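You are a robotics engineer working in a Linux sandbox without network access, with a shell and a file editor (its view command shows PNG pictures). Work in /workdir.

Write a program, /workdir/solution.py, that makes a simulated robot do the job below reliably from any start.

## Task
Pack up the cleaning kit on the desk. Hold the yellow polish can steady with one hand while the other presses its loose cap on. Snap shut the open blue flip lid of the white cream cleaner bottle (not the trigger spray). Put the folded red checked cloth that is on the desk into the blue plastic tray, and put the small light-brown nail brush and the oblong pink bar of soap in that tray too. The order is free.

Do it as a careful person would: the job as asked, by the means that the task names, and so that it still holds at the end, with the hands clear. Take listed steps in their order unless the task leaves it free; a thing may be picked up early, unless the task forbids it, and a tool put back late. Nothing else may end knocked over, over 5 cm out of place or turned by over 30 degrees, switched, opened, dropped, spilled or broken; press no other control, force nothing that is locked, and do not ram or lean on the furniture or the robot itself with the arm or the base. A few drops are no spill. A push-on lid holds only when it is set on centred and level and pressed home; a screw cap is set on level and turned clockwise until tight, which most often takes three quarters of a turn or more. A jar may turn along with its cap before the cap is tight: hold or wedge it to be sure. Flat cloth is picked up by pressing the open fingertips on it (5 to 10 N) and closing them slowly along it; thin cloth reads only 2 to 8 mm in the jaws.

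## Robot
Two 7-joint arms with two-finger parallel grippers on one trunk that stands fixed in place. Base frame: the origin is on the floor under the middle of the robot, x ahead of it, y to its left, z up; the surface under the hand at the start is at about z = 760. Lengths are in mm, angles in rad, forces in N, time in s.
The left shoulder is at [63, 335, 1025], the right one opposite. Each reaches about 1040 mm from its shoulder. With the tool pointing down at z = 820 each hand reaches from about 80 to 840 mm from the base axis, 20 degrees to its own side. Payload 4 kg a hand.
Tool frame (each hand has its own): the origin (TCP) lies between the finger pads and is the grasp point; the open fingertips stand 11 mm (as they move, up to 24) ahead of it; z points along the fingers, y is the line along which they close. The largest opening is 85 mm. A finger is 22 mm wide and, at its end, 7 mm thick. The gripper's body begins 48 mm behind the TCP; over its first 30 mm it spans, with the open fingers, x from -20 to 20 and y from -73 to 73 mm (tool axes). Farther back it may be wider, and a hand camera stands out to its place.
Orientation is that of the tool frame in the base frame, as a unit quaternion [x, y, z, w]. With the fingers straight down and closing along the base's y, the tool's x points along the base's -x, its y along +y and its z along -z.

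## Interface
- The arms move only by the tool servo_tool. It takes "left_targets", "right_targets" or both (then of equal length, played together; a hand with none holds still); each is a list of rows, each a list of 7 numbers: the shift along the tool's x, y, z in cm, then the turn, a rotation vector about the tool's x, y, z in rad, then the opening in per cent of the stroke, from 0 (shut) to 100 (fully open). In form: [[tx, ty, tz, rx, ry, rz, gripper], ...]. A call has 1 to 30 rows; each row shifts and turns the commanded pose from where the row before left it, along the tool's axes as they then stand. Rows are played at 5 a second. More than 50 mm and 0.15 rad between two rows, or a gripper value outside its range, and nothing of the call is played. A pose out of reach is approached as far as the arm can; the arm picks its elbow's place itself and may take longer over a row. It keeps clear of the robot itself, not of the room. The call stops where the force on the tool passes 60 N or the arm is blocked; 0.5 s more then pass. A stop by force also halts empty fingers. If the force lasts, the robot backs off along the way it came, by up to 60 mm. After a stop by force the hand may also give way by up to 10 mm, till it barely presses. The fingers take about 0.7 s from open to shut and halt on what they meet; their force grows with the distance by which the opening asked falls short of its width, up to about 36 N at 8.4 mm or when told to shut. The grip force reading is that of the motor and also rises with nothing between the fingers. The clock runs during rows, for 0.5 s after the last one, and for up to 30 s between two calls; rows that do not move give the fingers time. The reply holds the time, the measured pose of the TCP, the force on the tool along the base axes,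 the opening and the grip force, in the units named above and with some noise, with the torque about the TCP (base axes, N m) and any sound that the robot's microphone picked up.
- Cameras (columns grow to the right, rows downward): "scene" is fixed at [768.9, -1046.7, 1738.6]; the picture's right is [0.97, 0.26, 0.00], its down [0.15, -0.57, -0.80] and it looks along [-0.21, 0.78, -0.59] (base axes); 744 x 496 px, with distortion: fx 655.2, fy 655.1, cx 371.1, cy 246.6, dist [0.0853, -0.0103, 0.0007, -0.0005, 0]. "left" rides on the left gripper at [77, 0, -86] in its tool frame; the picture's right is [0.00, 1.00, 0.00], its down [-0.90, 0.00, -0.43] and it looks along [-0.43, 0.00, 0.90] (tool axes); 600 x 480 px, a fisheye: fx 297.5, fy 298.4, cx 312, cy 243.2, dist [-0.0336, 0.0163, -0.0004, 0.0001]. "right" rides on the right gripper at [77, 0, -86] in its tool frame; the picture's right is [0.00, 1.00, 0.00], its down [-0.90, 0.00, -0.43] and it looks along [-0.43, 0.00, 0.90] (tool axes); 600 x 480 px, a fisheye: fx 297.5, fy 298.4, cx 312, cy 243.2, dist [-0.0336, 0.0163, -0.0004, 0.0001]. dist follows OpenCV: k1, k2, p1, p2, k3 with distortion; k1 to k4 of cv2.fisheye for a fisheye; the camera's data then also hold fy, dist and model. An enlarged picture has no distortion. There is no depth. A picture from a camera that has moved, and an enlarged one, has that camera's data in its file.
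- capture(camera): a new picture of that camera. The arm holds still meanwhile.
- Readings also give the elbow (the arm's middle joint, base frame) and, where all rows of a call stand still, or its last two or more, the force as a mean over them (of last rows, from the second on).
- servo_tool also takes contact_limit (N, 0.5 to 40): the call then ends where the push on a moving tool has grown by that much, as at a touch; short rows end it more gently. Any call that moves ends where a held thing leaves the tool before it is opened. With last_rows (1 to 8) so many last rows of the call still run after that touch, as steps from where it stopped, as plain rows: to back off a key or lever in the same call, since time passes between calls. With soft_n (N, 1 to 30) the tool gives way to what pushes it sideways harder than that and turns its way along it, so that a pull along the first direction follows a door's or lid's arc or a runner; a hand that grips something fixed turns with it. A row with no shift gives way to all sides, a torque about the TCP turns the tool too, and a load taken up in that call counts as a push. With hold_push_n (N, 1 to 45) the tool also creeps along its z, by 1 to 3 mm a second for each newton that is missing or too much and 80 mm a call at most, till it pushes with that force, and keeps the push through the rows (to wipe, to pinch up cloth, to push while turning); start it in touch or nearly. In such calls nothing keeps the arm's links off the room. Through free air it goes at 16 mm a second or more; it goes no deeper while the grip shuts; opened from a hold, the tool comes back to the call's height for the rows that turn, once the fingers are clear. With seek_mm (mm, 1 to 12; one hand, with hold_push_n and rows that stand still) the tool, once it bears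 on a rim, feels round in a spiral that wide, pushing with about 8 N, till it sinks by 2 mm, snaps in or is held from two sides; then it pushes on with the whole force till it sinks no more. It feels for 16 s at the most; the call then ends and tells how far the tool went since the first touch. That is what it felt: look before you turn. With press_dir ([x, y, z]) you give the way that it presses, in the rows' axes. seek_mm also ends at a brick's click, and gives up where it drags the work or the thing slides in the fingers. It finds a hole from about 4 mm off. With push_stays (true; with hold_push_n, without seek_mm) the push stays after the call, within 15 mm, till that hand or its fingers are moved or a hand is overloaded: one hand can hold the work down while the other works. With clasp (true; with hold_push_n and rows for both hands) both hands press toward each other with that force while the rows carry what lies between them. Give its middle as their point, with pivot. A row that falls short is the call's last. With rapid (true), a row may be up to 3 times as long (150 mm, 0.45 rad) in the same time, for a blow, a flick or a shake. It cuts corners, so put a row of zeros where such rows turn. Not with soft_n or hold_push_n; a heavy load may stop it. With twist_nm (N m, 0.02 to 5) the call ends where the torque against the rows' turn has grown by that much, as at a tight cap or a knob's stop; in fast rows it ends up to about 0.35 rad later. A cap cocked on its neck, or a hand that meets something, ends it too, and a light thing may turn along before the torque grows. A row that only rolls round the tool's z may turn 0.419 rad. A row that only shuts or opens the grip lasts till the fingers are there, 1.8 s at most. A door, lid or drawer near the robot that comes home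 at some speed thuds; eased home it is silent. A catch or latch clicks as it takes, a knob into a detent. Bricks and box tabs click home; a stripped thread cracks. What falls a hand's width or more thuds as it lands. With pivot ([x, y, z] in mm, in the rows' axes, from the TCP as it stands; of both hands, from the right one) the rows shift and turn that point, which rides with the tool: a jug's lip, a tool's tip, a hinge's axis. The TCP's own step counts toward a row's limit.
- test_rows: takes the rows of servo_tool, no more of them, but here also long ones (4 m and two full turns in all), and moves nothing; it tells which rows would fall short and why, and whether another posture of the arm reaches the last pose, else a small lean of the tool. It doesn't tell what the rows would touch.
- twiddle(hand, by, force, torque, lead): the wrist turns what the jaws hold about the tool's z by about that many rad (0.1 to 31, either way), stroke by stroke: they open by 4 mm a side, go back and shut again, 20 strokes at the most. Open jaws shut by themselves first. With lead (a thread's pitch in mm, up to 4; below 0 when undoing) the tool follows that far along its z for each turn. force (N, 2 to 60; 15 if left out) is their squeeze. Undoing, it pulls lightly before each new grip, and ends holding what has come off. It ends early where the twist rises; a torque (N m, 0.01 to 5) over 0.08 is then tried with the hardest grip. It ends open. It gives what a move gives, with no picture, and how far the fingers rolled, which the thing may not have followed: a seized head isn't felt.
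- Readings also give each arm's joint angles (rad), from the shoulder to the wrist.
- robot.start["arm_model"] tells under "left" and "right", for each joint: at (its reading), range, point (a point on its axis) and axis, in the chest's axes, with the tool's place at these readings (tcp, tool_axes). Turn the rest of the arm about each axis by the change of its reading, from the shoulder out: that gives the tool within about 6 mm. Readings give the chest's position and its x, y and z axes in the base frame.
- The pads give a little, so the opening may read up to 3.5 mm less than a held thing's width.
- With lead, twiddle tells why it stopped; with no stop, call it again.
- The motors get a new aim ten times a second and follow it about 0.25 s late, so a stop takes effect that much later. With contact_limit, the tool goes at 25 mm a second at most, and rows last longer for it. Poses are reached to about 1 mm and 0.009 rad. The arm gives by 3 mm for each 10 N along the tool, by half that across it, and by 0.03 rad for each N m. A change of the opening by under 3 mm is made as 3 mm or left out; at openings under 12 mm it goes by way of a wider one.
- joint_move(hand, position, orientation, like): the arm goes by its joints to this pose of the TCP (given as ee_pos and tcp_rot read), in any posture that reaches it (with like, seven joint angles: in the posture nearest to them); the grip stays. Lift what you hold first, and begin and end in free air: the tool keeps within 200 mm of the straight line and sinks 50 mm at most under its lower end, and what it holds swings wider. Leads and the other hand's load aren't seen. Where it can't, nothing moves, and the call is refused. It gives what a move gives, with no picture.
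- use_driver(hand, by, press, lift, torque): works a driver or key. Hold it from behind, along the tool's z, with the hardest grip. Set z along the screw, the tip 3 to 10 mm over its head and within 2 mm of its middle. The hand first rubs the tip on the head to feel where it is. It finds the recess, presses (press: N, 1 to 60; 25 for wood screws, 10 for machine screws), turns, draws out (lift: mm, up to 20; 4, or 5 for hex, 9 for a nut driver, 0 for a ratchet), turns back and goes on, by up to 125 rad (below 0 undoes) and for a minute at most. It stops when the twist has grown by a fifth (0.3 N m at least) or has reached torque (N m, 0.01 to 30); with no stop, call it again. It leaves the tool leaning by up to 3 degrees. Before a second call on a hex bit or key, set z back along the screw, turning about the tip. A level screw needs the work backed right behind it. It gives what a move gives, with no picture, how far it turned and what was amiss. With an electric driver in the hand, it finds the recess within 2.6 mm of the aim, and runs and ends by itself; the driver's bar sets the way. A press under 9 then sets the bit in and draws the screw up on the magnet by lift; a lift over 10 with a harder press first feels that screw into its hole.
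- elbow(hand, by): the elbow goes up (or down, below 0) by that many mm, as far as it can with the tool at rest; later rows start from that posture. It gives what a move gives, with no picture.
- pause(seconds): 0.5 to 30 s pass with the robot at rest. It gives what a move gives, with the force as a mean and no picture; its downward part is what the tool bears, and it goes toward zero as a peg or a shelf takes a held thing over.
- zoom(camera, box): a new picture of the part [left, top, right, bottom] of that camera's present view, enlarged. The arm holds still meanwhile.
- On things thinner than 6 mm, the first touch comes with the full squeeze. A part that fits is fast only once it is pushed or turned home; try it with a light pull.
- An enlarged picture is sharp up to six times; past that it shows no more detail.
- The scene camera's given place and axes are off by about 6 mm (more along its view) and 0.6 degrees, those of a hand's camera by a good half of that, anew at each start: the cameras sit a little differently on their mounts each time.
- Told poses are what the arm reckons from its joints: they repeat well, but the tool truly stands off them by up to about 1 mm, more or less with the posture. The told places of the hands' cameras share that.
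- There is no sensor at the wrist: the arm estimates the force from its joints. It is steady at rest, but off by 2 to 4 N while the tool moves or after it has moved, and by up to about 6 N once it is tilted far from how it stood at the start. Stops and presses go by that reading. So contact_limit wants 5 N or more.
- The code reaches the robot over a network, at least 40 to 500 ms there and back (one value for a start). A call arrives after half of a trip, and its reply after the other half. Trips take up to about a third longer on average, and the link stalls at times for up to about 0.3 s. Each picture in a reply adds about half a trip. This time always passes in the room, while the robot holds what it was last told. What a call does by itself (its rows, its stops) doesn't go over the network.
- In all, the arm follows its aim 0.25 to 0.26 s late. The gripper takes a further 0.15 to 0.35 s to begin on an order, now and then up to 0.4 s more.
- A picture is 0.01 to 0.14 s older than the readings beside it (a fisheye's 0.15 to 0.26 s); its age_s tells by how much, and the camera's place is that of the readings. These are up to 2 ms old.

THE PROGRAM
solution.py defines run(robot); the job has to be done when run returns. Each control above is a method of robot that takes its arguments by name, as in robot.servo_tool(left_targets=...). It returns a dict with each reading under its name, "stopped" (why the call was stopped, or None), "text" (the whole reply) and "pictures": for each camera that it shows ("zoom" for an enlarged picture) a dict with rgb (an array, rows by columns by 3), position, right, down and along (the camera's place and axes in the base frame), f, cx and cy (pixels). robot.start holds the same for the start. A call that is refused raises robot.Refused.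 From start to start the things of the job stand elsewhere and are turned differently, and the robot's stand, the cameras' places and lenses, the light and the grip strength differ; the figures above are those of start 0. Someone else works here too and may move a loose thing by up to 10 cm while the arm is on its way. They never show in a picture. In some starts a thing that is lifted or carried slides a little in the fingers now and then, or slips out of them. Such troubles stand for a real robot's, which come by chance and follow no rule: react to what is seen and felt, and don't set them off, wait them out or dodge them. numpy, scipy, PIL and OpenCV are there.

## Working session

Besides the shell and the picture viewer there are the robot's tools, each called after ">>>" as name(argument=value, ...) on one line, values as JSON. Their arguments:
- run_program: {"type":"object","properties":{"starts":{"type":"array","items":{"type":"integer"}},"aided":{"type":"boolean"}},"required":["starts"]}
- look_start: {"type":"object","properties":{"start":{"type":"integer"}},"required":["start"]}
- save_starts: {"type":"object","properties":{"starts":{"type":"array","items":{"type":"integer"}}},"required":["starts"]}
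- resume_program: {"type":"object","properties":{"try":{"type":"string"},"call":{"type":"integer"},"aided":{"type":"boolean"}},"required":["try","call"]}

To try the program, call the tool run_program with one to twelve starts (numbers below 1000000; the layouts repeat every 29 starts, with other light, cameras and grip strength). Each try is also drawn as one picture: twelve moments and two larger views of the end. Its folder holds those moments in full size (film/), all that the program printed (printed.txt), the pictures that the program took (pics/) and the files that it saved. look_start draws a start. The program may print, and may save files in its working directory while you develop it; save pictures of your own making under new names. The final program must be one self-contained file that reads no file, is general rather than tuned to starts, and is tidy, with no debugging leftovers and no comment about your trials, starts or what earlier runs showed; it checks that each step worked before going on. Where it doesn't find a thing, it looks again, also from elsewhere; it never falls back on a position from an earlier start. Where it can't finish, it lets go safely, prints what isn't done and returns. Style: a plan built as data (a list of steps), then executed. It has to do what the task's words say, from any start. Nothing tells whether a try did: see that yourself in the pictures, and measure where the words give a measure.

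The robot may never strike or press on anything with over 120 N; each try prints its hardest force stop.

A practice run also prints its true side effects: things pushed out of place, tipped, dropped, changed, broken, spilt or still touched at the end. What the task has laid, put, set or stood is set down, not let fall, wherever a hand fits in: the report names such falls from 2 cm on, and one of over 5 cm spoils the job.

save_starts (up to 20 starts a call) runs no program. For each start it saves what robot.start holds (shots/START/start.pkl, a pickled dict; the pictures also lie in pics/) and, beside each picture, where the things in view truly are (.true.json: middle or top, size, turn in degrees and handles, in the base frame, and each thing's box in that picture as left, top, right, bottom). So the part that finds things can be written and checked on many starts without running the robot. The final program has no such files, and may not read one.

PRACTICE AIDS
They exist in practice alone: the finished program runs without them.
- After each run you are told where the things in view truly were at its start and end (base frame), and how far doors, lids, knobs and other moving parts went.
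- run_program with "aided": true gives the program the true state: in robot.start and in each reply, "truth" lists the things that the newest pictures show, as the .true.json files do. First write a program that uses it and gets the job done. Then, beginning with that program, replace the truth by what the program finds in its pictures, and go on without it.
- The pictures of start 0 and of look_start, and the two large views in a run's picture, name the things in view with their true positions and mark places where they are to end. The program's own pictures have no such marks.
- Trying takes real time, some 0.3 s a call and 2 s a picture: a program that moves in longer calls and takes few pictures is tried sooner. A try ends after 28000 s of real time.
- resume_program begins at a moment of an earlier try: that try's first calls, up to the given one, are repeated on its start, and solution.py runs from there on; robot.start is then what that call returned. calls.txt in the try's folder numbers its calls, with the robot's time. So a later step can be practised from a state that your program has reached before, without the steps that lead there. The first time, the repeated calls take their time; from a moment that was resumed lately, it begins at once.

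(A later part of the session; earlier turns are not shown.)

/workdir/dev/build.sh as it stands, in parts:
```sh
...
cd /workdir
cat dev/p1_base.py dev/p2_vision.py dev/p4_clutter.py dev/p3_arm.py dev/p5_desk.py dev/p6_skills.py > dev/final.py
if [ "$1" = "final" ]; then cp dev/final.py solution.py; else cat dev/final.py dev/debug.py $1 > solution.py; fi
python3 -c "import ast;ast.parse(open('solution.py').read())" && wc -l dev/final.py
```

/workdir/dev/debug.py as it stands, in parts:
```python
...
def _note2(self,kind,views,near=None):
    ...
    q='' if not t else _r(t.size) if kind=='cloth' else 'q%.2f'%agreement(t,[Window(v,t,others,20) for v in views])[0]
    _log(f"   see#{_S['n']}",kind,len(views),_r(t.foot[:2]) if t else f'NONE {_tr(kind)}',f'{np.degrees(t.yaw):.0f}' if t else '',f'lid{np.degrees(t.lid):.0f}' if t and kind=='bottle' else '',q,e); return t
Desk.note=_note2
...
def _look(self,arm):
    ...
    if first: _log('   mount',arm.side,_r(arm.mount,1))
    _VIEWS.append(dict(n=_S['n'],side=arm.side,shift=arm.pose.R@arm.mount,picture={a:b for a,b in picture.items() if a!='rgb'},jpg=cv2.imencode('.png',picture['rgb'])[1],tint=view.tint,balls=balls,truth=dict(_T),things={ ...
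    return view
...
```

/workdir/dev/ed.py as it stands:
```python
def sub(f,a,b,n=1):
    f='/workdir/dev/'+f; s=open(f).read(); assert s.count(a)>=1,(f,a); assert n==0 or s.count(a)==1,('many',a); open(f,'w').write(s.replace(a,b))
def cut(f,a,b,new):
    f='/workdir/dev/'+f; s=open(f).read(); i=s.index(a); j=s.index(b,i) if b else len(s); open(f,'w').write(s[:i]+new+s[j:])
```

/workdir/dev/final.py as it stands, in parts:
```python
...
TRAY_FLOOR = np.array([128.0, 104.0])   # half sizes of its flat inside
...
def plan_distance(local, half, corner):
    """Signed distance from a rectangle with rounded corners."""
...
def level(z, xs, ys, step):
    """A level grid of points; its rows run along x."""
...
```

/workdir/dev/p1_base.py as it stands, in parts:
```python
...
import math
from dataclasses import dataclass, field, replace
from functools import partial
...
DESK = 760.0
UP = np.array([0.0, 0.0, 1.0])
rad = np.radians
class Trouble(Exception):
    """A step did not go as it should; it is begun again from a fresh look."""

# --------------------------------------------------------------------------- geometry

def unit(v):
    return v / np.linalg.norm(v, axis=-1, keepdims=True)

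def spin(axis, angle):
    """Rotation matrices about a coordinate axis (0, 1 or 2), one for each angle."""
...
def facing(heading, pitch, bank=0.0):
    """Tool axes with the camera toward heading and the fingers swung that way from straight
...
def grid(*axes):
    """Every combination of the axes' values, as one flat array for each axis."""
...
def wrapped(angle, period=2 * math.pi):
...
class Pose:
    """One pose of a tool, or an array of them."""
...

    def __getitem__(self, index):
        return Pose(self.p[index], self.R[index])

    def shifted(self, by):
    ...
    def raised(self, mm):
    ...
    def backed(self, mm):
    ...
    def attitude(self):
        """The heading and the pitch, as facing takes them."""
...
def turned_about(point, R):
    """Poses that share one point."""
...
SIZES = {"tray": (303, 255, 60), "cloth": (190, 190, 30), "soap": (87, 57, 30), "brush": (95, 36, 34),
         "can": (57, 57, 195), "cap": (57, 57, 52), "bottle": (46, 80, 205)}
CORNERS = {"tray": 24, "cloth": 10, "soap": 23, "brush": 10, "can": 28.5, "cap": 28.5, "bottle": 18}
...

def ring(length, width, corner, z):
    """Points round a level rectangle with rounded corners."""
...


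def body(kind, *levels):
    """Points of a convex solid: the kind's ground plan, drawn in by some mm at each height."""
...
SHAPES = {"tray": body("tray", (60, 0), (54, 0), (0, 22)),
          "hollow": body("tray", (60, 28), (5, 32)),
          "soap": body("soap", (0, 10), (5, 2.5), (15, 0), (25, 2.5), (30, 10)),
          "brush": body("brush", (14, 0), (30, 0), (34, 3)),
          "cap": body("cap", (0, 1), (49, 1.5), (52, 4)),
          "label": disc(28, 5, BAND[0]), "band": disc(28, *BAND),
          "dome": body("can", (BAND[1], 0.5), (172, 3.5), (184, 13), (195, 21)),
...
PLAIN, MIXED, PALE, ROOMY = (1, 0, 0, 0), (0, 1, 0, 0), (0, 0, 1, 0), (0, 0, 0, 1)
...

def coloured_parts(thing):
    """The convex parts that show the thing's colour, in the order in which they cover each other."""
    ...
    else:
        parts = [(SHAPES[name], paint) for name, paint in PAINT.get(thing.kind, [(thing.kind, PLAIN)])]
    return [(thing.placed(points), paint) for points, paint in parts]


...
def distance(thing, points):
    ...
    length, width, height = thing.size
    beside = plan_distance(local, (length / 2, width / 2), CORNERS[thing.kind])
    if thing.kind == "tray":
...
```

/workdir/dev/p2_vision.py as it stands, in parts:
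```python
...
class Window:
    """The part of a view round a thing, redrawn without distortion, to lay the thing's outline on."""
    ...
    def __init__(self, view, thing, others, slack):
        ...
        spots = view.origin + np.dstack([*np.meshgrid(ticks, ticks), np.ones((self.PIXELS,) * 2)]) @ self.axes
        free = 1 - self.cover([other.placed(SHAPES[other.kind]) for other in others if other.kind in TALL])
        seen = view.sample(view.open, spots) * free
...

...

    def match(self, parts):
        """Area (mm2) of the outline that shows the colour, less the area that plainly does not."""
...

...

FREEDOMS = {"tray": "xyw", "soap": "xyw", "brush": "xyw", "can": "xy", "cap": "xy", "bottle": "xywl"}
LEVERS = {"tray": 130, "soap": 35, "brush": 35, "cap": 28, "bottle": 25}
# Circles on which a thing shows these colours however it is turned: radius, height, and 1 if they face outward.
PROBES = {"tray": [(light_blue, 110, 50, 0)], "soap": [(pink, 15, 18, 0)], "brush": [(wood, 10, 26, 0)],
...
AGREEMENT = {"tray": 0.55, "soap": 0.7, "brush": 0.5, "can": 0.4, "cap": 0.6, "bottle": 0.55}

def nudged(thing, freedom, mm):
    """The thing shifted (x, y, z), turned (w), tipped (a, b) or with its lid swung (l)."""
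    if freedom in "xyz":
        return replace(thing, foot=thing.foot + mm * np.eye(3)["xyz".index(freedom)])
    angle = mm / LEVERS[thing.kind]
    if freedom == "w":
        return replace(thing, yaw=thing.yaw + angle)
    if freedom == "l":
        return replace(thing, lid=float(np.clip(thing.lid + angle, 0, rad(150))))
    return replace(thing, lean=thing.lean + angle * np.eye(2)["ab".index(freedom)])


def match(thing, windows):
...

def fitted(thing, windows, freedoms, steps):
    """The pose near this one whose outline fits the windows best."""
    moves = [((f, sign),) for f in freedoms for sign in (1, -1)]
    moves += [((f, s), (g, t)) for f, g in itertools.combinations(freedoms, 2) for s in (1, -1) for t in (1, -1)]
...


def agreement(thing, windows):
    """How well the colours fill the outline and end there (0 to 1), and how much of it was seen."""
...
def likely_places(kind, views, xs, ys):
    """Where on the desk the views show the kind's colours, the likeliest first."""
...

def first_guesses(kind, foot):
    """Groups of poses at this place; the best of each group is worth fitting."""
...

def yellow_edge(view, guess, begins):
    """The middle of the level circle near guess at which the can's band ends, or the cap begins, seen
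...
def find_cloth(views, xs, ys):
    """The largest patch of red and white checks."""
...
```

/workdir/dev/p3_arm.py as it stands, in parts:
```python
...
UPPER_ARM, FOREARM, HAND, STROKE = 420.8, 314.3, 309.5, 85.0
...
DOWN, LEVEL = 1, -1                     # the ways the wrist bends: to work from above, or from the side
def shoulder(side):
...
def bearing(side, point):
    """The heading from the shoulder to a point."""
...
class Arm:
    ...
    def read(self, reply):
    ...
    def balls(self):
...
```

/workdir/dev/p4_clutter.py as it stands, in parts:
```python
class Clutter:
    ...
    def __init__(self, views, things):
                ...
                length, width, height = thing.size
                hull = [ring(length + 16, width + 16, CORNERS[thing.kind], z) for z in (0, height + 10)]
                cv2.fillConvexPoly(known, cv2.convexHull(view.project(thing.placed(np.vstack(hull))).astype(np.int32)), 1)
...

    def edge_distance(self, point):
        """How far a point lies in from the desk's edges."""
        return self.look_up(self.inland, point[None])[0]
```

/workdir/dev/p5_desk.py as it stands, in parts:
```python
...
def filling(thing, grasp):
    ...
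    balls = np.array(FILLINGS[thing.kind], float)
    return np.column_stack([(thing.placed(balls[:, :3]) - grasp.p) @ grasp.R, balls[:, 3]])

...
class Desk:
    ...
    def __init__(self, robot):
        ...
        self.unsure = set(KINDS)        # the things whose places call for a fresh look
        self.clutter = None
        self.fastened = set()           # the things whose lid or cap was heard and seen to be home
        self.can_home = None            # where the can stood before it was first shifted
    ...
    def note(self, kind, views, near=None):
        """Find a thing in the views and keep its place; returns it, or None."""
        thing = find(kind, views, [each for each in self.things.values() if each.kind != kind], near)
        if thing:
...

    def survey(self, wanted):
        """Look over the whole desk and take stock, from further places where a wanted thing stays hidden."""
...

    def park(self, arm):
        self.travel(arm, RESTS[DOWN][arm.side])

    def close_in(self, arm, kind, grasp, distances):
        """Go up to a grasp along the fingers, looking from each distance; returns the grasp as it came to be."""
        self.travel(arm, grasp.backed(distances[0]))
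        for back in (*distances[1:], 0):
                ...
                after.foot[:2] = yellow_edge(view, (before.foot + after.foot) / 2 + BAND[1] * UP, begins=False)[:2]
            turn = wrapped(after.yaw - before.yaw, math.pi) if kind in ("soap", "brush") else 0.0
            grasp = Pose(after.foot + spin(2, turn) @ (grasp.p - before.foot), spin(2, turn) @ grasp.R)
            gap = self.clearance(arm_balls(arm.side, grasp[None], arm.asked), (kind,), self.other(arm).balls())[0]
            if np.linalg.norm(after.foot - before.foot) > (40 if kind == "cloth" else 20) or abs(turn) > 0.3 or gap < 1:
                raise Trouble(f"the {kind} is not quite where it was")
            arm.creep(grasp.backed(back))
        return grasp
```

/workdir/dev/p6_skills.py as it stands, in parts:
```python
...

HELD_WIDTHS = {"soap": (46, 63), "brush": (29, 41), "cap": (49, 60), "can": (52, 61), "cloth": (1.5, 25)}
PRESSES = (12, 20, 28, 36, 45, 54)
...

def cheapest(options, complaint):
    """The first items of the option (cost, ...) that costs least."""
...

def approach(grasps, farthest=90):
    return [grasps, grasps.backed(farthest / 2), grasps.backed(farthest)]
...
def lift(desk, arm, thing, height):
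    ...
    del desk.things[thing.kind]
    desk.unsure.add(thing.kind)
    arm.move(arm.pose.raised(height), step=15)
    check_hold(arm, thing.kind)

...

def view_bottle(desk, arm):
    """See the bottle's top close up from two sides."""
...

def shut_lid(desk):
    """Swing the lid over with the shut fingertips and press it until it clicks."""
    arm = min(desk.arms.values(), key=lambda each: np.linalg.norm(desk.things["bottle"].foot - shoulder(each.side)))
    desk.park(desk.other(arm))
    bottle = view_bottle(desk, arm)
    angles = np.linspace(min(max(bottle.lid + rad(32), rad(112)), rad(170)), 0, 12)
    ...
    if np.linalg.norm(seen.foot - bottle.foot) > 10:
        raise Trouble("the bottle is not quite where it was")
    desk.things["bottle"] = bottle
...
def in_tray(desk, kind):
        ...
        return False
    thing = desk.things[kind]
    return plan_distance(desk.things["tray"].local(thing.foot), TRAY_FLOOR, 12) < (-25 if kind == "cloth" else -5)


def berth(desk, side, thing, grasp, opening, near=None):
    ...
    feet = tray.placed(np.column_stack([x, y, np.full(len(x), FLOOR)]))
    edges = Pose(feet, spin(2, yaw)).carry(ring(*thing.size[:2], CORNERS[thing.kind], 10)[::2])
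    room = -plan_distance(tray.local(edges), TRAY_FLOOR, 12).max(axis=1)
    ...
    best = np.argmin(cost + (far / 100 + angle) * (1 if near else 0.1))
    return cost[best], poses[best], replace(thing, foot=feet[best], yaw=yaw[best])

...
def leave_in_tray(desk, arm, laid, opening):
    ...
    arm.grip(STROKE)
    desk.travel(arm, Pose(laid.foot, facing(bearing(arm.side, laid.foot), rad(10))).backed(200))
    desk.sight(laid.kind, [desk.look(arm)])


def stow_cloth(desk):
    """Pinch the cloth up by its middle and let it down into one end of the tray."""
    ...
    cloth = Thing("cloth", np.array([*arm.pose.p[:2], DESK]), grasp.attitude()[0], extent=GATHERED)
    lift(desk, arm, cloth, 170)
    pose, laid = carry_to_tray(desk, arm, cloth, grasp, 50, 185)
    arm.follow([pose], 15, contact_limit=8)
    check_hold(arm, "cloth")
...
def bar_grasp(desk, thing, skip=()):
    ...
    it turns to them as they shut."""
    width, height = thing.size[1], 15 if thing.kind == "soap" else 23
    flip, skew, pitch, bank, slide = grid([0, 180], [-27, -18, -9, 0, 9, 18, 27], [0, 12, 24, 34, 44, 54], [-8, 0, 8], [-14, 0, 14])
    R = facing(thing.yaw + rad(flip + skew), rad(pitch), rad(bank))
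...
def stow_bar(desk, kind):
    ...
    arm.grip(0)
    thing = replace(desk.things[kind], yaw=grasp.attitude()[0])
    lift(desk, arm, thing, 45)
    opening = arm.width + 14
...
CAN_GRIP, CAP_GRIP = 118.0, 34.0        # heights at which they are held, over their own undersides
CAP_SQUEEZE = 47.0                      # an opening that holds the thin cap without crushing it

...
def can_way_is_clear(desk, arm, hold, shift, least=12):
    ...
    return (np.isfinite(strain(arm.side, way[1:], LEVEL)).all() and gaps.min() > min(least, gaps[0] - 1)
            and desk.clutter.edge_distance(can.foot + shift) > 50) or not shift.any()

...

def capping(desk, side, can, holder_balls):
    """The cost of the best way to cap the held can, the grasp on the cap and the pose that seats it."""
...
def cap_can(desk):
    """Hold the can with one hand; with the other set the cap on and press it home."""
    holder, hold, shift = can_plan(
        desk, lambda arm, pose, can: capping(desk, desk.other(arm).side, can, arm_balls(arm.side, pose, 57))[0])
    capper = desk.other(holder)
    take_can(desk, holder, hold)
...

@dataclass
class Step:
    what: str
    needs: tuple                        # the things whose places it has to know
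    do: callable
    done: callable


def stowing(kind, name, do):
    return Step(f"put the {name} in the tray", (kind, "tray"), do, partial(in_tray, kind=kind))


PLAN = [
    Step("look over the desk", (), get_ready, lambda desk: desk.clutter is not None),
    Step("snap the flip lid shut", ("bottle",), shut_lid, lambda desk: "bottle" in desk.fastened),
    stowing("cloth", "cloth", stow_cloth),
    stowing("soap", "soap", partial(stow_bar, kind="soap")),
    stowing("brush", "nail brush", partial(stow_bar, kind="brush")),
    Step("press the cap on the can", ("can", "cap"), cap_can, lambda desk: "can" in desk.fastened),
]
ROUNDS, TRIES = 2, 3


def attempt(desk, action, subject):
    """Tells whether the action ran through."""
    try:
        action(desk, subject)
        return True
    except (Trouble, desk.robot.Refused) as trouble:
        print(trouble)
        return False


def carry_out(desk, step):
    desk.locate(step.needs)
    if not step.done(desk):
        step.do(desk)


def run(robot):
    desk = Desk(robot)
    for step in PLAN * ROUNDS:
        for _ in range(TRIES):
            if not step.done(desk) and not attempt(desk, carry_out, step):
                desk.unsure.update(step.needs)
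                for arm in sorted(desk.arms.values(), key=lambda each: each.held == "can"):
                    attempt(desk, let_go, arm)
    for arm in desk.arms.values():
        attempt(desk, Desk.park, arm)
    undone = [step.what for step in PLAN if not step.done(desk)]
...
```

View /workdir/view/a.png

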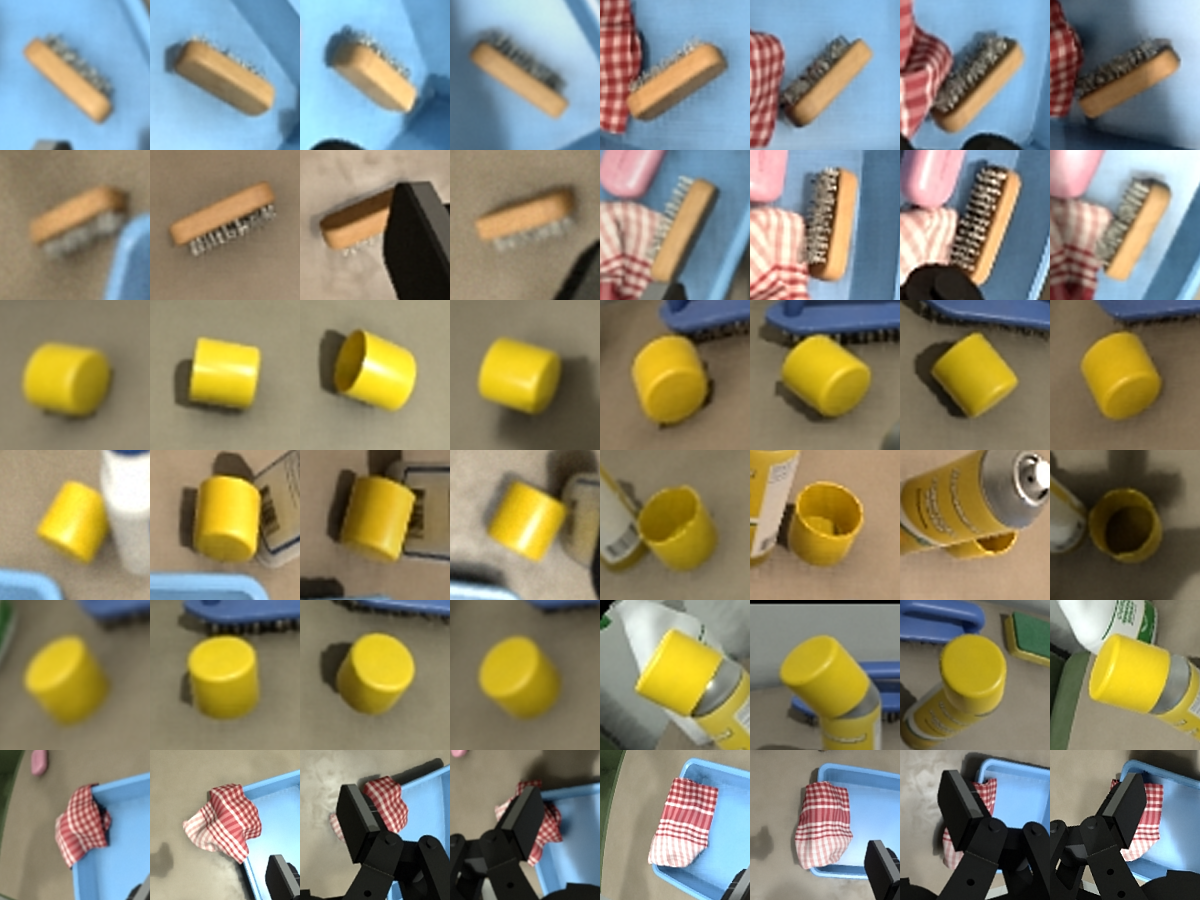

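```bash
cd /workdir; cp -r dev dev_bak1; python3 - <<'E'
exec(open('/workdir/dev/ed.py').read())
cut('p1_base.py','@dataclass\nclass Thing','def ring(','''@dataclass
class Thing:
    kind: str
    foot: np.ndarray                    # middle of its underside
    yaw: float = 0.0                    # of its length; of the bottle, toward the hinge
    lid: float = 0.0                    # how far the bottle's lid stands open
    tipped: int = 0                     # quarter turns about its length, after a fall
    extent: tuple = None                # the cloth's size as it lies

    @property
    def size(self):
        length, width, height = self.extent or SIZES[self.kind]
        return (length, height, width) if self.tipped % 2 else (length, width, height)

    @property
    def corner(self):
        return 8 if self.tipped % 2 else CORNERS[self.kind]

    @property
    def middle(self):
        return self.foot + self.size[2] / 2 * UP

    @property
    def axes(self):
        return spin(2, self.yaw)

    def local(self, points):
        return (points - self.foot) @ self.axes

    def placed(self, points):
        return self.foot + points @ self.axes.T

    def shaped(self, points):
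        """Points of the upright thing, where they are as it lies."""
        if not self.tipped:
            return self.placed(points)
        return self.middle + (points - SIZES[self.kind][2] / 2 * UP) @ (self.axes @ spin(0, self.tipped * math.pi / 2)).T


''')
sub('p1_base.py','from dataclasses import dataclass, field, replace','from dataclasses import dataclass, replace')
sub('p1_base.py','''          "cap": body("cap", (0, 1), (49, 1.5), (52, 4)),
''','''          "flank": np.array([(x, y, z) for x, y in ((-47, 10), (-39, 18), (39, 18), (47, 10)) for z in (16, 33)]),
          "bristles": body("brush", (0, 3), (14, 4)),
          "cap": body("cap", (0, 1), (49, 1.5), (52, 4)),
''')
cut('p1_base.py','PAINT = ','def coloured_parts','''PAINT = {("tray", 0): (("tray", PLAIN), ("hollow", ROOMY)),
         ("can", 0): (("label", MIXED), ("band", PLAIN), ("dome", PALE)),
         ("brush", 1): (("brush", ROOMY), ("bristles", PALE), ("flank", PLAIN)),
         ("brush", 2): (("brush", PLAIN), ("bristles", PALE))}


''')
sub('p1_base.py','''PAINT.get(thing.kind, [(thing.kind, PLAIN)])]
    return [(thing.placed(points), paint)''','''PAINT.get((thing.kind, thing.tipped), [(thing.kind, PLAIN)])]
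    return [(thing.shaped(points), paint)''')
sub('p1_base.py','(length / 2, width / 2), CORNERS[thing.kind])','(length / 2, width / 2), thing.corner)')
sub('p2_vision.py','other.placed(SHAPES[other.kind])','other.shaped(SHAPES[other.kind])')
cut('p2_vision.py','FREEDOMS = ','LEVERS','''FREEDOMS = {"tray": "xyw", "soap": "xyw", "brush": "xyw", "can": "xy", "cap": "xy", "bottle": "xywl"}
STANCES = {"soap": [(1, 180)], "brush": [(1, 360), (2, 180)], "cap": [(1, 180)]}   # after a fall: quarter turns, yaws
''')
cut('p2_vision.py','def nudged','def match(','''def nudged(thing, freedom, mm):
    """The thing shifted (x, y), turned (w) or with its lid swung (l)."""
    if freedom in "xy":
        return replace(thing, foot=thing.foot + mm * np.eye(3)["xy".index(freedom)])
    angle = mm / LEVERS[thing.kind]
    if freedom == "w":
        return replace(thing, yaw=thing.yaw + angle)
    return replace(thing, lid=float(np.clip(thing.lid + angle, 0, rad(150))))


''')
sub('p2_vision.py','''def fitted(thing, windows, freedoms, steps):
    """The pose near this one whose outline fits the windows best."""
''','''def fitted(thing, windows, steps):
    """The pose near this one whose outline fits the windows best."""
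    freedoms = "xyw" if thing.tipped else FREEDOMS[thing.kind]
''')
cut('p2_vision.py','def first_guesses','def yellow_edge','''def first_guesses(kind, foot, fallen):
    """Groups of poses at this place; the best of each group is worth fitting."""
    if kind == "bottle":
        return [[Thing(kind, foot, rad(quarter + yaw), rad(lid)) for yaw in (-30, 0, 30) for lid in lids]
                for quarter in (0, 90, 180, 270) for lids in ((0, 20), (55, 80, 110, 140))]
    stances = [(0, 1 if kind in ("can", "cap") else 180)] + (STANCES.get(kind, []) if fallen else [])
    return [[Thing(kind, foot, rad(yaw), tipped=tipped) for yaw in range(first, min(first + 90, yaws), 15)]
            for tipped, yaws in stances for first in range(0, yaws, 90)]


def find(kind, views, others=(), near=None, fallen=False):
    """The thing of this kind in the views, or None; with near, only round that earlier sighting."""
    xs, ys = ((250, 1080), (-620, 600)) if near is None else [(c - 150, c + 150) for c in near.foot[:2]]
    if kind == "cloth":
        return find_cloth(views, xs, ys)
    starts = [(first_guesses(kind, foot, fallen), 0) for foot in likely_places(kind, views, xs, ys)]
    if near is not None:
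        starts.insert(0, ([[near]] + (first_guesses(kind, near.foot, fallen) if fallen else []), 0.15))
    best, highest = None, -np.inf
    for groups, credit in starts:
        windows = [Window(view, groups[0][0], others, 45) for view in views]
        guesses = [max(group, key=lambda t: match(t, windows)) for group in groups]
        thing = max((fitted(guess, windows, (10, 4)) for guess in guesses), key=lambda t: match(t, windows))
        windows = [Window(view, thing, others, 20) for view in views]
        thing = fitted(thing, windows, (2, 0.7))
        quality, seen = agreement(thing, windows)
        score = match(thing, windows) if kind == "bottle" else quality + credit
        inside = xs[0] < thing.foot[0] < xs[1] and ys[0] < thing.foot[1] < ys[1]
        if inside and quality + credit > AGREEMENT[kind] and seen > 0.2 and score > highest:
            best, highest = thing, score
    return best


''')
sub('p4_clutter.py','ring(length + 16, width + 16, CORNERS[thing.kind], z)','ring(length + 16, width + 16, thing.corner, z)')
sub('p5_desk.py','if each.kind != kind], near)','if each.kind != kind], near, kind in self.handled)')
sub('p5_desk.py','''        self.clutter = None
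''','''        self.handled = set()            # the things that have been lifted, and so may have fallen over
        self.clutter = None
''')
sub('p5_desk.py','(thing.placed(balls[:, :3]) - grasp.p)','(thing.shaped(balls[:, :3]) - grasp.p)')
sub('p6_skills.py','''    desk.unsure.add(thing.kind)
''','''    desk.unsure.add(thing.kind)
    desk.handled.add(thing.kind)
''')
sub('p6_skills.py','ring(*thing.size[:2], CORNERS[thing.kind], 10)','ring(*thing.size[:2], thing.corner, 10)')
sub('debug.py',"f'lid{np.degrees(t.lid):.0f}' if t and kind=='bottle' else ''","f'lid{np.degrees(t.lid):.0f}' if t and kind=='bottle' else f'tip{t.tipped}' if t and t.tipped else ''")
sub('debug.py',"(t.foot,t.yaw,t.lid,t.extent)","(t.foot,t.yaw,t.lid,t.extent,t.tipped)")
E
dev/build.sh
cat > dev/vt11.py <<'E'
# vt11.py run:n:kind[:count] : refind a fallen thing from scratch in the views up to n
exec(open('dev/vlib.py').read())
for a in sys.argv[1:]:
    run,n,k,c=(a.split(':')+['4'])[:4]; ns=[d['n'] for d in pickle.load(open(f'runs/{run}/views.pkl','rb')) if d['n']<=int(n)][-int(c):]
    vs=list(runviews(run,ns).values()); d=vs[-1].d; tr=d['truth'][NAMES[k]]
    o=[Thing(a,f,y,l,extent=e) for a,(f,y,l,e,*_) in d['things'].items() if a!=k]; t0=time.time()
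    t=find(k,vs,o,None,True); line=f"{a} tilt{tr['tilt']} yaw{tr['yaw']} -> "
    if t: line+=f"tip{t.tipped} yaw{np.degrees(wrapped(t.yaw)):.0f} err{np.round(t.foot[:2]-tr['centre'][:2])} q{agreement(t,[Window(v,t,o,20) for v in vs])[0]:.2f} {time.time()-t0:.0f}s"
    f=np.array([*tr['centre'][:2],760.]); G=first_guesses(k,f,True); W=[Window(v,G[0][0],o,45) for v in vs]; best={}
    for g in G:
        u=fitted(max(g,key=lambda t:match(t,W)),W,(10,4,2,.7)); best.setdefault(u.tipped,[]).append(round(match(u,W)))
    print(line,best,flush=True)
E
python3 dev/vt11.py 014_start19:202:brush 014_start30:153:brush 014_start33:162:brush 014_start36:156:brush 014_start40:174:brush 014_start30:131:brush 014_start19:271:cap 014_start30:201:cap 014_start36:212:cap 014_start40:230:cap 014_start40:264:cap 014_start19:304:cap  014_start19:124:soap 014_start19:147:soap 014_start33:139:soap 014_start36:92:soap; grep -h "see.*soap" runs/011_start1/log.txt | tail -3
```

```text
1475 dev/final.py
014_start19:202:brush tilt77 yaw-123.0 -> tip1 yaw-123 err[ 3. -4.] q0.74 1s {0: [-2761, -2770], 1: [737, 725, 1658, 1706], 2: [0, -7195]}
014_start30:153:brush tilt90 yaw-53.0 -> tip1 yaw-55 err[-1.  4.] q0.82 1s {0: [-2074, -2175], 1: [2385, 2392, 2904, 2908], 2: [0, 0]}
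014_start33:162:brush tilt90 yaw-110.0 -> tip1 yaw-112 err[ 2. -1.] q0.73 0s {0: [-3699, -3694], 1: [660, 675, 2203, 2196], 2: [-7463, -7132]}
014_start36:156:brush tilt77 yaw111.0 -> tip1 yaw110 err[ 0. -2.] q0.88 1s {0: [2614, 2630], 1: [5349, 5368, 4007, 4002], 2: [0, -4376]}
014_start40:174:brush tilt95 yaw159.0 -> tip1 yaw-23 err[-0. -3.] q0.63 1s {0: [0, -4025], 1: [1177, -3991, 1206, 1159], 2: [-3527, -3541]}
014_start30:131:brush tilt0 yaw10.0 -> tip0 yaw10 err[-1.  2.] q0.86 1s {0: [11500, 11499], 1: [6348, 2738, 2773, 6349], 2: [-7637, -7636]}
014_start19:271:cap tilt90 yaw-15.0 -> tip1 yaw-15 err[-1.  3.] q0.83 0s {0: [8801], 1: [10502, 10341]}
014_start30:201:cap tilt90 yaw-53.0 -> tip1 yaw126 err[0. 3.] q0.89 0s {0: [11378], 1: [10407, 12648]}
014_start36:212:cap tilt90 yaw-113.0 -> tip1 yaw68 err[ 6. -3.] q0.87 0s {0: [6570], 1: [7713, 7002]}
014_start40:230:cap tilt180 yaw41.0 -> tip0 yaw0 err[1. 0.] q0.81 0s {0: [7057], 1: [5975, 6068]}
014_start40:264:cap tilt90 yaw-2.0 -> tip1 yaw174 err[-4.  0.] q0.84 0s {0: [6171], 1: [7179, 7228]}
014_start19:304:cap tilt0 yaw144.0 -> tip0 yaw0 err[-1.  3.] q0.85 0s {0: [11635], 1: [10974, 10988]}
014_start19:124:soap tilt0 yaw-29.0 -> tip0 yaw152 err[0. 0.] q0.78 0s {0: [10037, 10037], 1: [7923, 7934]}
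014_start19:147:soap tilt11 yaw-1.0 -> tip1 yaw-179 err[-1. -0.] q0.77 0s {0: [9517, 9520], 1: [10035, 10042]}
014_start33:139:soap tilt2 yaw135.0 -> tip0 yaw136 err[2. 3.] q0.76 1s {0: [9466, 9483], 1: [7759, 7767]}
014_start36:92:soap tilt11 yaw29.0 -> tip0 yaw28 err[ 2. -0.] q0.88 0s {0: [13512, 13515], 1: [10350, 10332]}
   see#89 soap 1 [721,316] 62  q0.86 err[2,-1] 0d z775 tilt0
   see#91 soap 1 [720,315] 62  q0.92 err[1,-2] 0d z775 tilt0
   see#170 soap 4 [935,-402] 130  q0.62 err[328,-544] -15d z788 tilt84
```

```bash
cd /workdir; python3 dev/vt11.py 011_start1:170:soap; cat > /tmp/q.py <<'E'
exec(open('dev/vlib.py').read())
import re
for d in sorted(glob.glob('runs/01[234]_*')):
    tray=None; out=[]
    for l in open(d+'/log.txt'):
        m=re.match(r'\s+see#(\d+) (tray|cloth) (\d) \[(-?\d+),(-?\d+)\] (-?\d+)\s+(\[(\d+),(\d+))?',l)
        if not m: continue
        f=np.array([float(m[4]),float(m[5]),760]); y=rad(float(m[6]))
        if m[2]=='tray': tray=Thing('tray',f,y); continue
        c=Thing('cloth',f,y,extent=(float(m[8]),float(m[9]),30))
        mid=plan_distance(tray.local(f),TRAY_FLOOR,12)
        if mid<40: out.append('%s:%.0f/%.0f'%(m[3],mid,plan_distance(tray.local(c.placed(ring(*c.size[:2],min(c.size[:2])/2,0))),(151,127),24).max()))
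    print(d[5:],*list(dict.fromkeys(out))[:7])
E
python3 /tmp/q.py
```

```text
011_start1:170:soap tilt84 yaw-35.0 -> tip1 yaw145 err[ 2. -1.] q0.79 1s {0: [4138, 4129], 1: [8660, 8669]}
012_start10 1:-74/-23
012_start11 1:-63/-15 4:-65/-16
012_start12 1:-66/-15
012_start5 1:-76/-26
012_start6 1:-69/-22 4:-58/-6
012_start7 1:-74/-22
012_start8 1:-81/-29
012_start9 1:-80/-29
013_start1 1:-72/-25
013_start11 1:-74/-22
013_start13 1:-72/-28
013_start14 1:-72/-27 4:-79/-32
013_start15 1:-68/-21
013_start16 1:-85/-27
013_start17 1:-73/-28
013_start18 1:-62/-13 4:-71/-24
013_start19 1:-82/-22
013_start4 1:-77/-31 4:-77/-30
013_start8 1:-68/-20
014_start19 4:29/87 4:29/88 1:10/78 1:11/61 1:18/58 4:-0/52 4:-3/52
014_start30 4:32/96 4:31/93 4:31/96 4:31/94 4:32/97 4:32/95 4:33/97
014_start33 4:3/52 1:4/56 1:-4/52 4:12/64 1:-5/37 1:7/63 4:15/64
014_start36 1:-75/-26 4:-73/-28 4:-74/-30 4:-74/-29 4:-73/-29 4:-73/-30
014_start40 1:-72/-21 4:-75/-26 4:-73/-25 4:-71/-24 4:-77/-24 4:-79/-26 4:-79/-27
```

```bash
cd /workdir; python3 - <<'E'
exec(open('/workdir/dev/ed.py').read())
sub('p1_base.py','''

# --------------------------------------------------------------------------- geometry
''','''

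class Moved(Trouble):
    """A thing was not where the step expected it, but its new place has been seen."""


def cheapest(options, complaint):
    """The other items of the option (cost, ...) that costs least."""
    cost, *choice = min(options, key=lambda option: option[0], default=(np.inf,))
    if not np.isfinite(cost):
        raise Trouble(complaint)
    return choice


# --------------------------------------------------------------------------- geometry
''')
cut('p6_skills.py','def cheapest','def approach','')
sub('p1_base.py','''    def __getitem__(self, index):
        return Pose(self.p[index], self.R[index])
''','''    def __getitem__(self, index):
        return Pose(self.p[index], self.R[index])
''')
sub('p5_desk.py','''    def survey(self, wanted):''','''    def inspect(self, arm, kind):
        """The thing, found anew from two sides and from as near as is safe."""
        thing = self.things[kind]
        top = thing.foot + thing.size[2] * UP
        pitch, turn, depth = grid(rad([12, 27, 42]), rad([0, -30, 30]), [100, 150, 200, 260, 330])
        R = facing(bearing(arm.side, top) + turn, pitch)
        views = []
        for across in (115, -115):
            poses = Pose(top + R @ [-55, across, 0], R).backed(depth[:, None])
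            cost = self.rate(arm.side, [poses], STROKE, other=self.other(arm).balls(), least=25)
            pose, = cheapest(zip(cost + depth / 50 + pitch + np.abs(turn), poses), f"the {kind} can't be seen from near")
            views += self.tour([(arm.side, pose)])
        return self.sight(kind, views)

    def survey(self, wanted):''')
sub('p5_desk.py','''    def park(self, arm):
        self.travel(arm, RESTS[DOWN][arm.side])
''','''    def park(self, arm):
        self.travel(arm, RESTS[DOWN][arm.side])

    def nearer_arm(self, kind):
        return min(self.arms.values(), key=lambda arm: np.linalg.norm(self.things[kind].foot - shoulder(arm.side)))
''')
sub('p5_desk.py','''if kind in ("soap", "brush") else 0.0''','''if kind in ("soap", "brush") or after.tipped else 0.0''')
sub('p5_desk.py','''            if np.linalg.norm(after.foot - before.foot) > (40 if kind == "cloth" else 20) or abs(turn) > 0.3 or gap < 1:
                raise Trouble(f"the {kind} is not quite where it was")
''','''            shift = np.linalg.norm(after.middle - before.middle)
            if shift > (40 if kind == "cloth" else 20) or abs(turn) > 0.3 or after.tipped != before.tipped or gap < 1:
                raise Moved(f"the {kind} is not quite where it was")
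''')
cut('p6_skills.py','def view_bottle','def shut_lid','')
sub('p6_skills.py','''    arm = min(desk.arms.values(), key=lambda each: np.linalg.norm(desk.things["bottle"].foot - shoulder(each.side)))
''','''    arm = desk.nearer_arm("bottle")
''')
sub('p6_skills.py','view_bottle(desk, arm)','desk.inspect(arm, "bottle")',0)
sub('p6_skills.py','raise Trouble("the bottle is not quite','raise Moved("the bottle is not quite')
sub('p6_skills.py','(-25 if kind == "cloth" else -5)','(-45 if kind == "cloth" else -5)')
sub('p6_skills.py','''    desk.travel(arm, Pose(laid.foot, facing(bearing(arm.side, laid.foot), rad(10))).backed(200))
    desk.sight(laid.kind, [desk.look(arm)])
''','''    desk.inspect(arm, laid.kind)
''')
sub('p6_skills.py','"soap": (46, 63)','"soap": (25, 63)')
sub('p6_skills.py','"cloth": (1.5, 25)','"cloth": (1.5, 40)')
cut('p6_skills.py','def stow_cloth','    desk.park(desk.other(arm))\n    desk.close_in(arm, "cloth"','''def cloth_pinch(desk):
    """The best arm and pinch: in the cloth's middle, or as near it as leaves the fingers room."""
    cloth = desk.things["cloth"]
    x, y, turn = grid(*[np.arange(-75, 76, 15)] * 2, rad(np.arange(0, 360, 15)))
    spots = np.column_stack([x, y, 45 + 0 * x])
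    on = plan_distance(spots, np.divide(cloth.size[:2], 2), 40) < -22
    grasps = Pose(cloth.placed(spots[on]), facing(cloth.yaw + turn[on], 0))
    price = (np.hypot(x, y) / 15 + 2 * np.abs(np.sin(2 * turn)))[on]
    options = []
    for side, arm in desk.arms.items():
        cost = price + desk.rate(side, approach(grasps, 120) + [grasps.raised(-30)], STROKE, ("cloth",), least=15)
        options += zip(cost + np.linalg.norm(cloth.foot - shoulder(side)) / 200, itertools.repeat(arm), grasps)
    return cheapest(options, "the cloth is out of reach")


def stow_cloth(desk):
    """Pinch the cloth up and let it down into one end of the tray."""
    arm, grasp = cloth_pinch(desk)
    hang = 170 + np.linalg.norm((grasp.p - desk.things["cloth"].foot)[:2])
''')
sub('p6_skills.py','''    lift(desk, arm, cloth, 170)
    pose, laid = carry_to_tray(desk, arm, cloth, grasp, 50, 185)
''','''    lift(desk, arm, cloth, hang)
    pose, laid = carry_to_tray(desk, arm, cloth, grasp, 50, hang + 15)
''')
sub('p6_skills.py','''    width, height = thing.size[1], 15 if thing.kind == "soap" else 23
''','''    width, height = thing.size[1], thing.size[2] - (15 if thing.kind == "soap" else 11)
''')
sub('p6_skills.py','''    thing = replace(desk.things[kind], yaw=grasp.attitude()[0])
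''','''    thing = desk.things[kind]
    thing = replace(thing, yaw=thing.yaw + wrapped(grasp.attitude()[0] - thing.yaw, math.pi))
''')
sub('p6_skills.py','''    return cost[best], poses[best], replace(thing, foot=feet[best], yaw=yaw[best])''',
'''    return cost[best], poses[best], replace(thing, foot=feet[best], yaw=thing.yaw + yaw[best] - heading)''')
sub('p6_skills.py','''def capping(desk''','''def cap_is_upright(desk):
    """Feel for the closed end on top of the cap."""
    cap = desk.things["cap"]
    if cap.tipped:
        return False
    tops = tip_on(cap.foot + cap.size[2] * UP, facing(*grid(rad(np.arange(0, 360, 30)), rad([0, 15, 30, 45]))))
    arm, top = cheapest([(cost, arm, top) for side, arm in desk.arms.items()
                         for cost, top in zip(desk.rate(side, [tops, tops.raised(60)], STROKE, ("cap",)), tops)],
                        "the cap is out of reach")
    desk.park(desk.other(arm))
    desk.travel(arm, top.raised(60))
    arm.grip(0)
    touched = lower_to_touch(arm, top.p[2])
    arm.move(top.raised(60), step=15)
    arm.grip(STROKE)
    return touched


def free_spot(desk, side, pitches):
    """The cost and the place of the best spot for the cap, with a heading from which it can be taken at both pitches."""
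    cap = desk.things["cap"]
    spots = level(DESK + CAP_TURN, (420, 860), (-400, 420), 40).reshape(-1, 3)
    room = desk.clearance(np.column_stack([spots, np.full(len(spots), 29)])[:, None], ("cap",), desk_too=False)
    spots = spots[(room > 45) & (desk.clutter.edge_distance(spots) > 90)]
    index, heading = grid(np.arange(len(spots)), rad(np.arange(0, 360, 20)))
    stages = [stage for pitch in pitches for stage in approach(Pose(spots[index], facing(heading, pitch)))]
    cost = desk.rate(side, stages, STROKE, ("cap",)) + np.linalg.norm(spots[index] - cap.foot, axis=1) / 200
    return min(zip(cost, spots[index], heading), key=lambda option: option[0], default=(np.inf, None, None))


def turn_cap(desk, closed):
    """Turn the cap by a quarter and set it down on a free spot: the end toward the camera rises as the
    pitch grows.  Takes and returns the heading of a lying cap's closed end, where that is known."""
    cap = desk.things["cap"]
    headings = rad(np.arange(0, 360, 9))
    skew = np.abs(wrapped(headings - cap.yaw - math.pi / 2, math.pi)) * cap.tipped
    options = []
    for (side, arm), pitches in itertools.product(desk.arms.items(), rad([(-45, 30), (-30, 45), (-15, 58)])):
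        spot_cost, spot, heading = free_spot(desk, side, pitches)
        for first, second in (pitches, pitches[::-1]) if np.isfinite(spot_cost) else ():
            grasps = turned_about(cap.foot + CAP_TURN * UP, facing(headings, first))
            cost = spot_cost + desk.rate(side, approach(grasps) + [grasps.raised(45)], STROKE, ("cap",)) + (skew / 0.3) ** 2
            wrong_way = closed is not None and np.cos(headings - closed) * (second - first) < 0
            cost[(skew > 0.5) | wrong_way] = np.inf
            options += [(each, arm, grasp, Pose(spot, facing(heading, second))) for each, grasp in zip(cost, grasps)]
    arm, grasp, goal = cheapest(options, "no grasp reaches the fallen cap")
    desk.park(desk.other(arm))
    desk.close_in(arm, "cap", grasp, (90, 45))
    arm.grip(CAP_SQUEEZE)
    lift(desk, arm, desk.things["cap"], 45)
    desk.travel(arm, goal.raised(45))
    lower_to_touch(arm, goal.p[2] + 3)
    check_hold(arm, "cap")
    release(arm, STROKE)
    arm.move(arm.pose.backed(90), step=15)
    desk.things["cap"] = Thing("cap", goal.p - CAP_TURN * UP)
    heading, pitch = goal.attitude()
    lies = desk.inspect(arm, "cap").tipped and not cap.tipped
    return heading + math.pi * (pitch < grasp.attitude()[1]) if lies else None


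def right_cap(desk):
    """Stand a cap that may have fallen over on its rim again."""
    desk.inspect(desk.nearer_arm("cap"), "cap")
    closed = None
    for _ in range(5):
        if cap_is_upright(desk):
            return
        closed = turn_cap(desk, closed)
    raise Trouble("the cap can't be stood on its rim")


def capping(desk''')
sub('p6_skills.py','''set the cap on and press it home."""
''','''set the cap on and press it home."""
    if "cap" in desk.handled:
        right_cap(desk)
''')
sub('p6_skills.py','''CAP_SQUEEZE = 47.0 ''','''CAP_TURN = 30.0                         # and at which a fallen cap is, however it lies
CAP_SQUEEZE = 47.0 ''')
sub('p6_skills.py','''    room = desk.clearance(np.column_stack([spots, np.full(len(spots), 29)])[:, None], ("cap",), desk_too=False)
    spots = spots[(room > 45) & (desk.clutter.edge_distance(spots) > 90)]
''','''    room = desk.clearance(np.column_stack([spots, np.zeros(len(spots))])[:, None], ("cap",))
    spots = spots[(room > 75) & (desk.clutter.edge_distance(spots) > 90)]
''')
sub('p4_clutter.py','''    def edge_distance(self, point):
        """How far a point lies in from the desk's edges."""
        return self.look_up(self.inland, point[None])[0]''','''    def edge_distance(self, points):
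        """How far points lie in from the desk's edges."""
        return self.look_up(self.inland, points)''')
sub('p6_skills.py','desk.clutter.edge_distance(can.foot + shift) > 50','desk.clutter.edge_distance(way.p)[-1] > 50')
cut('p6_skills.py','def attempt(','def carry_out','''def attempt(desk, action, subject):
    """Returns the trouble that the action ran into, if any."""
    try:
        return action(desk, subject)
    except (Trouble, desk.robot.Refused) as trouble:
        print(trouble)
        return trouble


''')
cut('p6_skills.py','def run(robot)','    for arm in desk.arms.values():\n        attempt(desk, Desk.park','''def run(robot):
    desk = Desk(robot)
    for step in PLAN * ROUNDS:
        for _ in range(TRIES):
            trouble = None if step.done(desk) else attempt(desk, carry_out, step)
            if trouble:
                desk.unsure.update(() if isinstance(trouble, Moved) else step.needs)
                for arm in sorted(desk.arms.values(), key=lambda each: each.held == "can"):
                    attempt(desk, let_go, arm)
''')
sub('p6_skills.py','ROUNDS, TRIES = 2, 3','ROUNDS, TRIES = 2, 4')
E
cat dev/ptest.py | head -60
```

```text
import sys,time,pickle; sys.path.insert(0,'.')
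exec(open('dev/final.py').read())
from tab import truth
NAMES=dict(can='furniture polish can',cap='lid',bottle='cream cleaner',cloth='checked cloth',tray='blue plastic tray',brush='nail brush',soap='bar of soap')
def views(s):
    d=pickle.load(open(f'runs/008_start{s}/survey.pkl','rb')); tint={}; V=[]
    for side,p,b in d['views']:
        v=View(p,tint.get(side),b); tint[side]=v.tint; V.append(v)
    return V,[Thing(k,f,y,l,extent=e) for k,f,y,l,e in pickle.load(open(f'runs/008_start{s}/found.pkl','rb'))]
CL={}
class Fake:
    def __init__(s): s.start=pickle.load(open('shots/0/start.pkl','rb'))
def setpose(arm,pose):
    arm.pose=pose; arm.elbow,arm.joints,_=posture(arm.side,pose)
def world(s):
    import copy
    T=truth(s); desk=Desk(Fake())
    if not CL: V,th=views(16); CL['c']=Clutter(V,th)
    b=np.array(T['cream cleaner flip lid']['pivot'],float)*[1,1,0]+[0,-20,760]
    c=copy.copy(CL['c']); c.XS=(c.XS[0]+b[0]-570,0); c.YS=(c.YS[0]+b[1]+300,0); desk.clutter=c
    for k,n in NAMES.items():
        if k=='bottle': desk.things[k]=Thing(k,b,rad(90),rad(80))
        elif k=='cap': desk.things[k]=Thing(k,b+[180,160,0])
        else: desk.things[k]=Thing(k,np.array([*T[n]['centre'][:2],760.]),rad(T[n].get('yaw',0)+(90 if k=='tray' else 0)))
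    for a in desk.arms.values(): setpose(a,RESTS[DOWN][a.side])
    return desk
def att(p,side):
    h,pi=p.attitude(); return f"{side[0]} h{np.degrees(wrapped(h-bearing(side,p.p))):.0f} p{np.degrees(pi):.0f}"
def go(desk,arm,goal):
    if posture(arm.side,goal)[1][5]<0<arm.joints[5]: setpose(arm,RESTS[LEVEL][arm.side])
    t=time.process_time()
    try: r=desk.route(arm,goal); w=[arm.pose,*r]; g=min(desk.clearance(arm_balls(arm.side,a.toward(b,40),min(arm.width,85),arm.load),other=desk.other(arm).balls()).min() for a,b in zip(w,w[1:])); out=f'(g{g:.0f},z{max(q.p[2] for q in r):.0f},{time.process_time()-t:.0f}s)' if g<15 or time.process_time()-t>2 else ''
    except Trouble: out=' NOROUTE'
    setpose(arm,goal); return out
#MAIN
for s in [int(a) for a in sys.argv[1:]] or range(20):
    desk=world(s); t0=time.process_time(); line=f'{s}:'
    cl=desk.things.pop('cloth'); g=Pose(cl.foot+34*UP,facing(0.,0.)); c,p,laid=berth(desk,'left',replace(cl,extent=GATHERED),g,50); desk.things['cloth']=laid
    line+=f' cloth {c:.1f} {desk.things["tray"].local(laid.foot)[:2].round()}'
    for k in('soap','brush'):
        th=desk.things[k]; c,arm,g=bar_grasp(desk,th); c2,a2,g2=bar_grasp(desk,th,('can',))
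        line+=f' | {k} {c:.1f}/{c2:.1f}'
        if c>c2+3: arm,g=a2,g2; line+=' SHIFT'
        if arm is None: continue
        line+=' '+att(g,arm.side)+f' sk{np.degrees(wrapped(g.attitude()[0]-th.yaw,np.pi)):.0f} b{np.degrees(np.arcsin(g.R[2,1])):.0f}'+go(desk,arm,g.backed(90))
        th=replace(th,yaw=g.attitude()[0]); del desk.things[k]; setpose(arm,g.raised(45)); arm.load=filling(th,g); arm.width=th.size[1]
        c,p,laid=berth(desk,arm.side,th,g,th.size[1]+14); line+=f' >{c:.1f} {desk.things["tray"].local(laid.foot)[:2].round()}'+go(desk,arm,p.raised(75)); desk.things[k]=laid; arm.load=None
        line+=go(desk,arm,RESTS[DOWN][arm.side])
    t1=time.process_time()
    try:
        holder,hold,shift=can_plan(desk, lambda arm, pose, can: capping(desk, desk.other(arm).side, can, arm_balls(arm.side, pose, 57))[0])
        line+=f' | hold {att(hold,holder.side)} {shift[:2].round()}'+go(desk,holder,hold.backed(120)); setpose(holder,hold.shifted(shift)); holder.width=57
        can=desk.things['can']=replace(desk.things['can'],foot=desk.things['can'].foot+shift); cp=desk.other(holder)
        c,g,seat=capping(desk,cp.side,can,holder.balls()); line+=f' cap {c:.1f} {att(g,cp.side)}'+go(desk,cp,g.backed(90))
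        cp.load=filling(desk.things.pop('cap'),g); cp.width=52; setpose(cp,g.raised(45)); line+=' '+att(seat,cp.side)+go(desk,cp,seat.raised(55))
    except Trouble as e: line+=' | '+str(e)
    print(line,f't{t1-t0:.0f}+{time.process_time()-t1:.0f}',flush=True)
```

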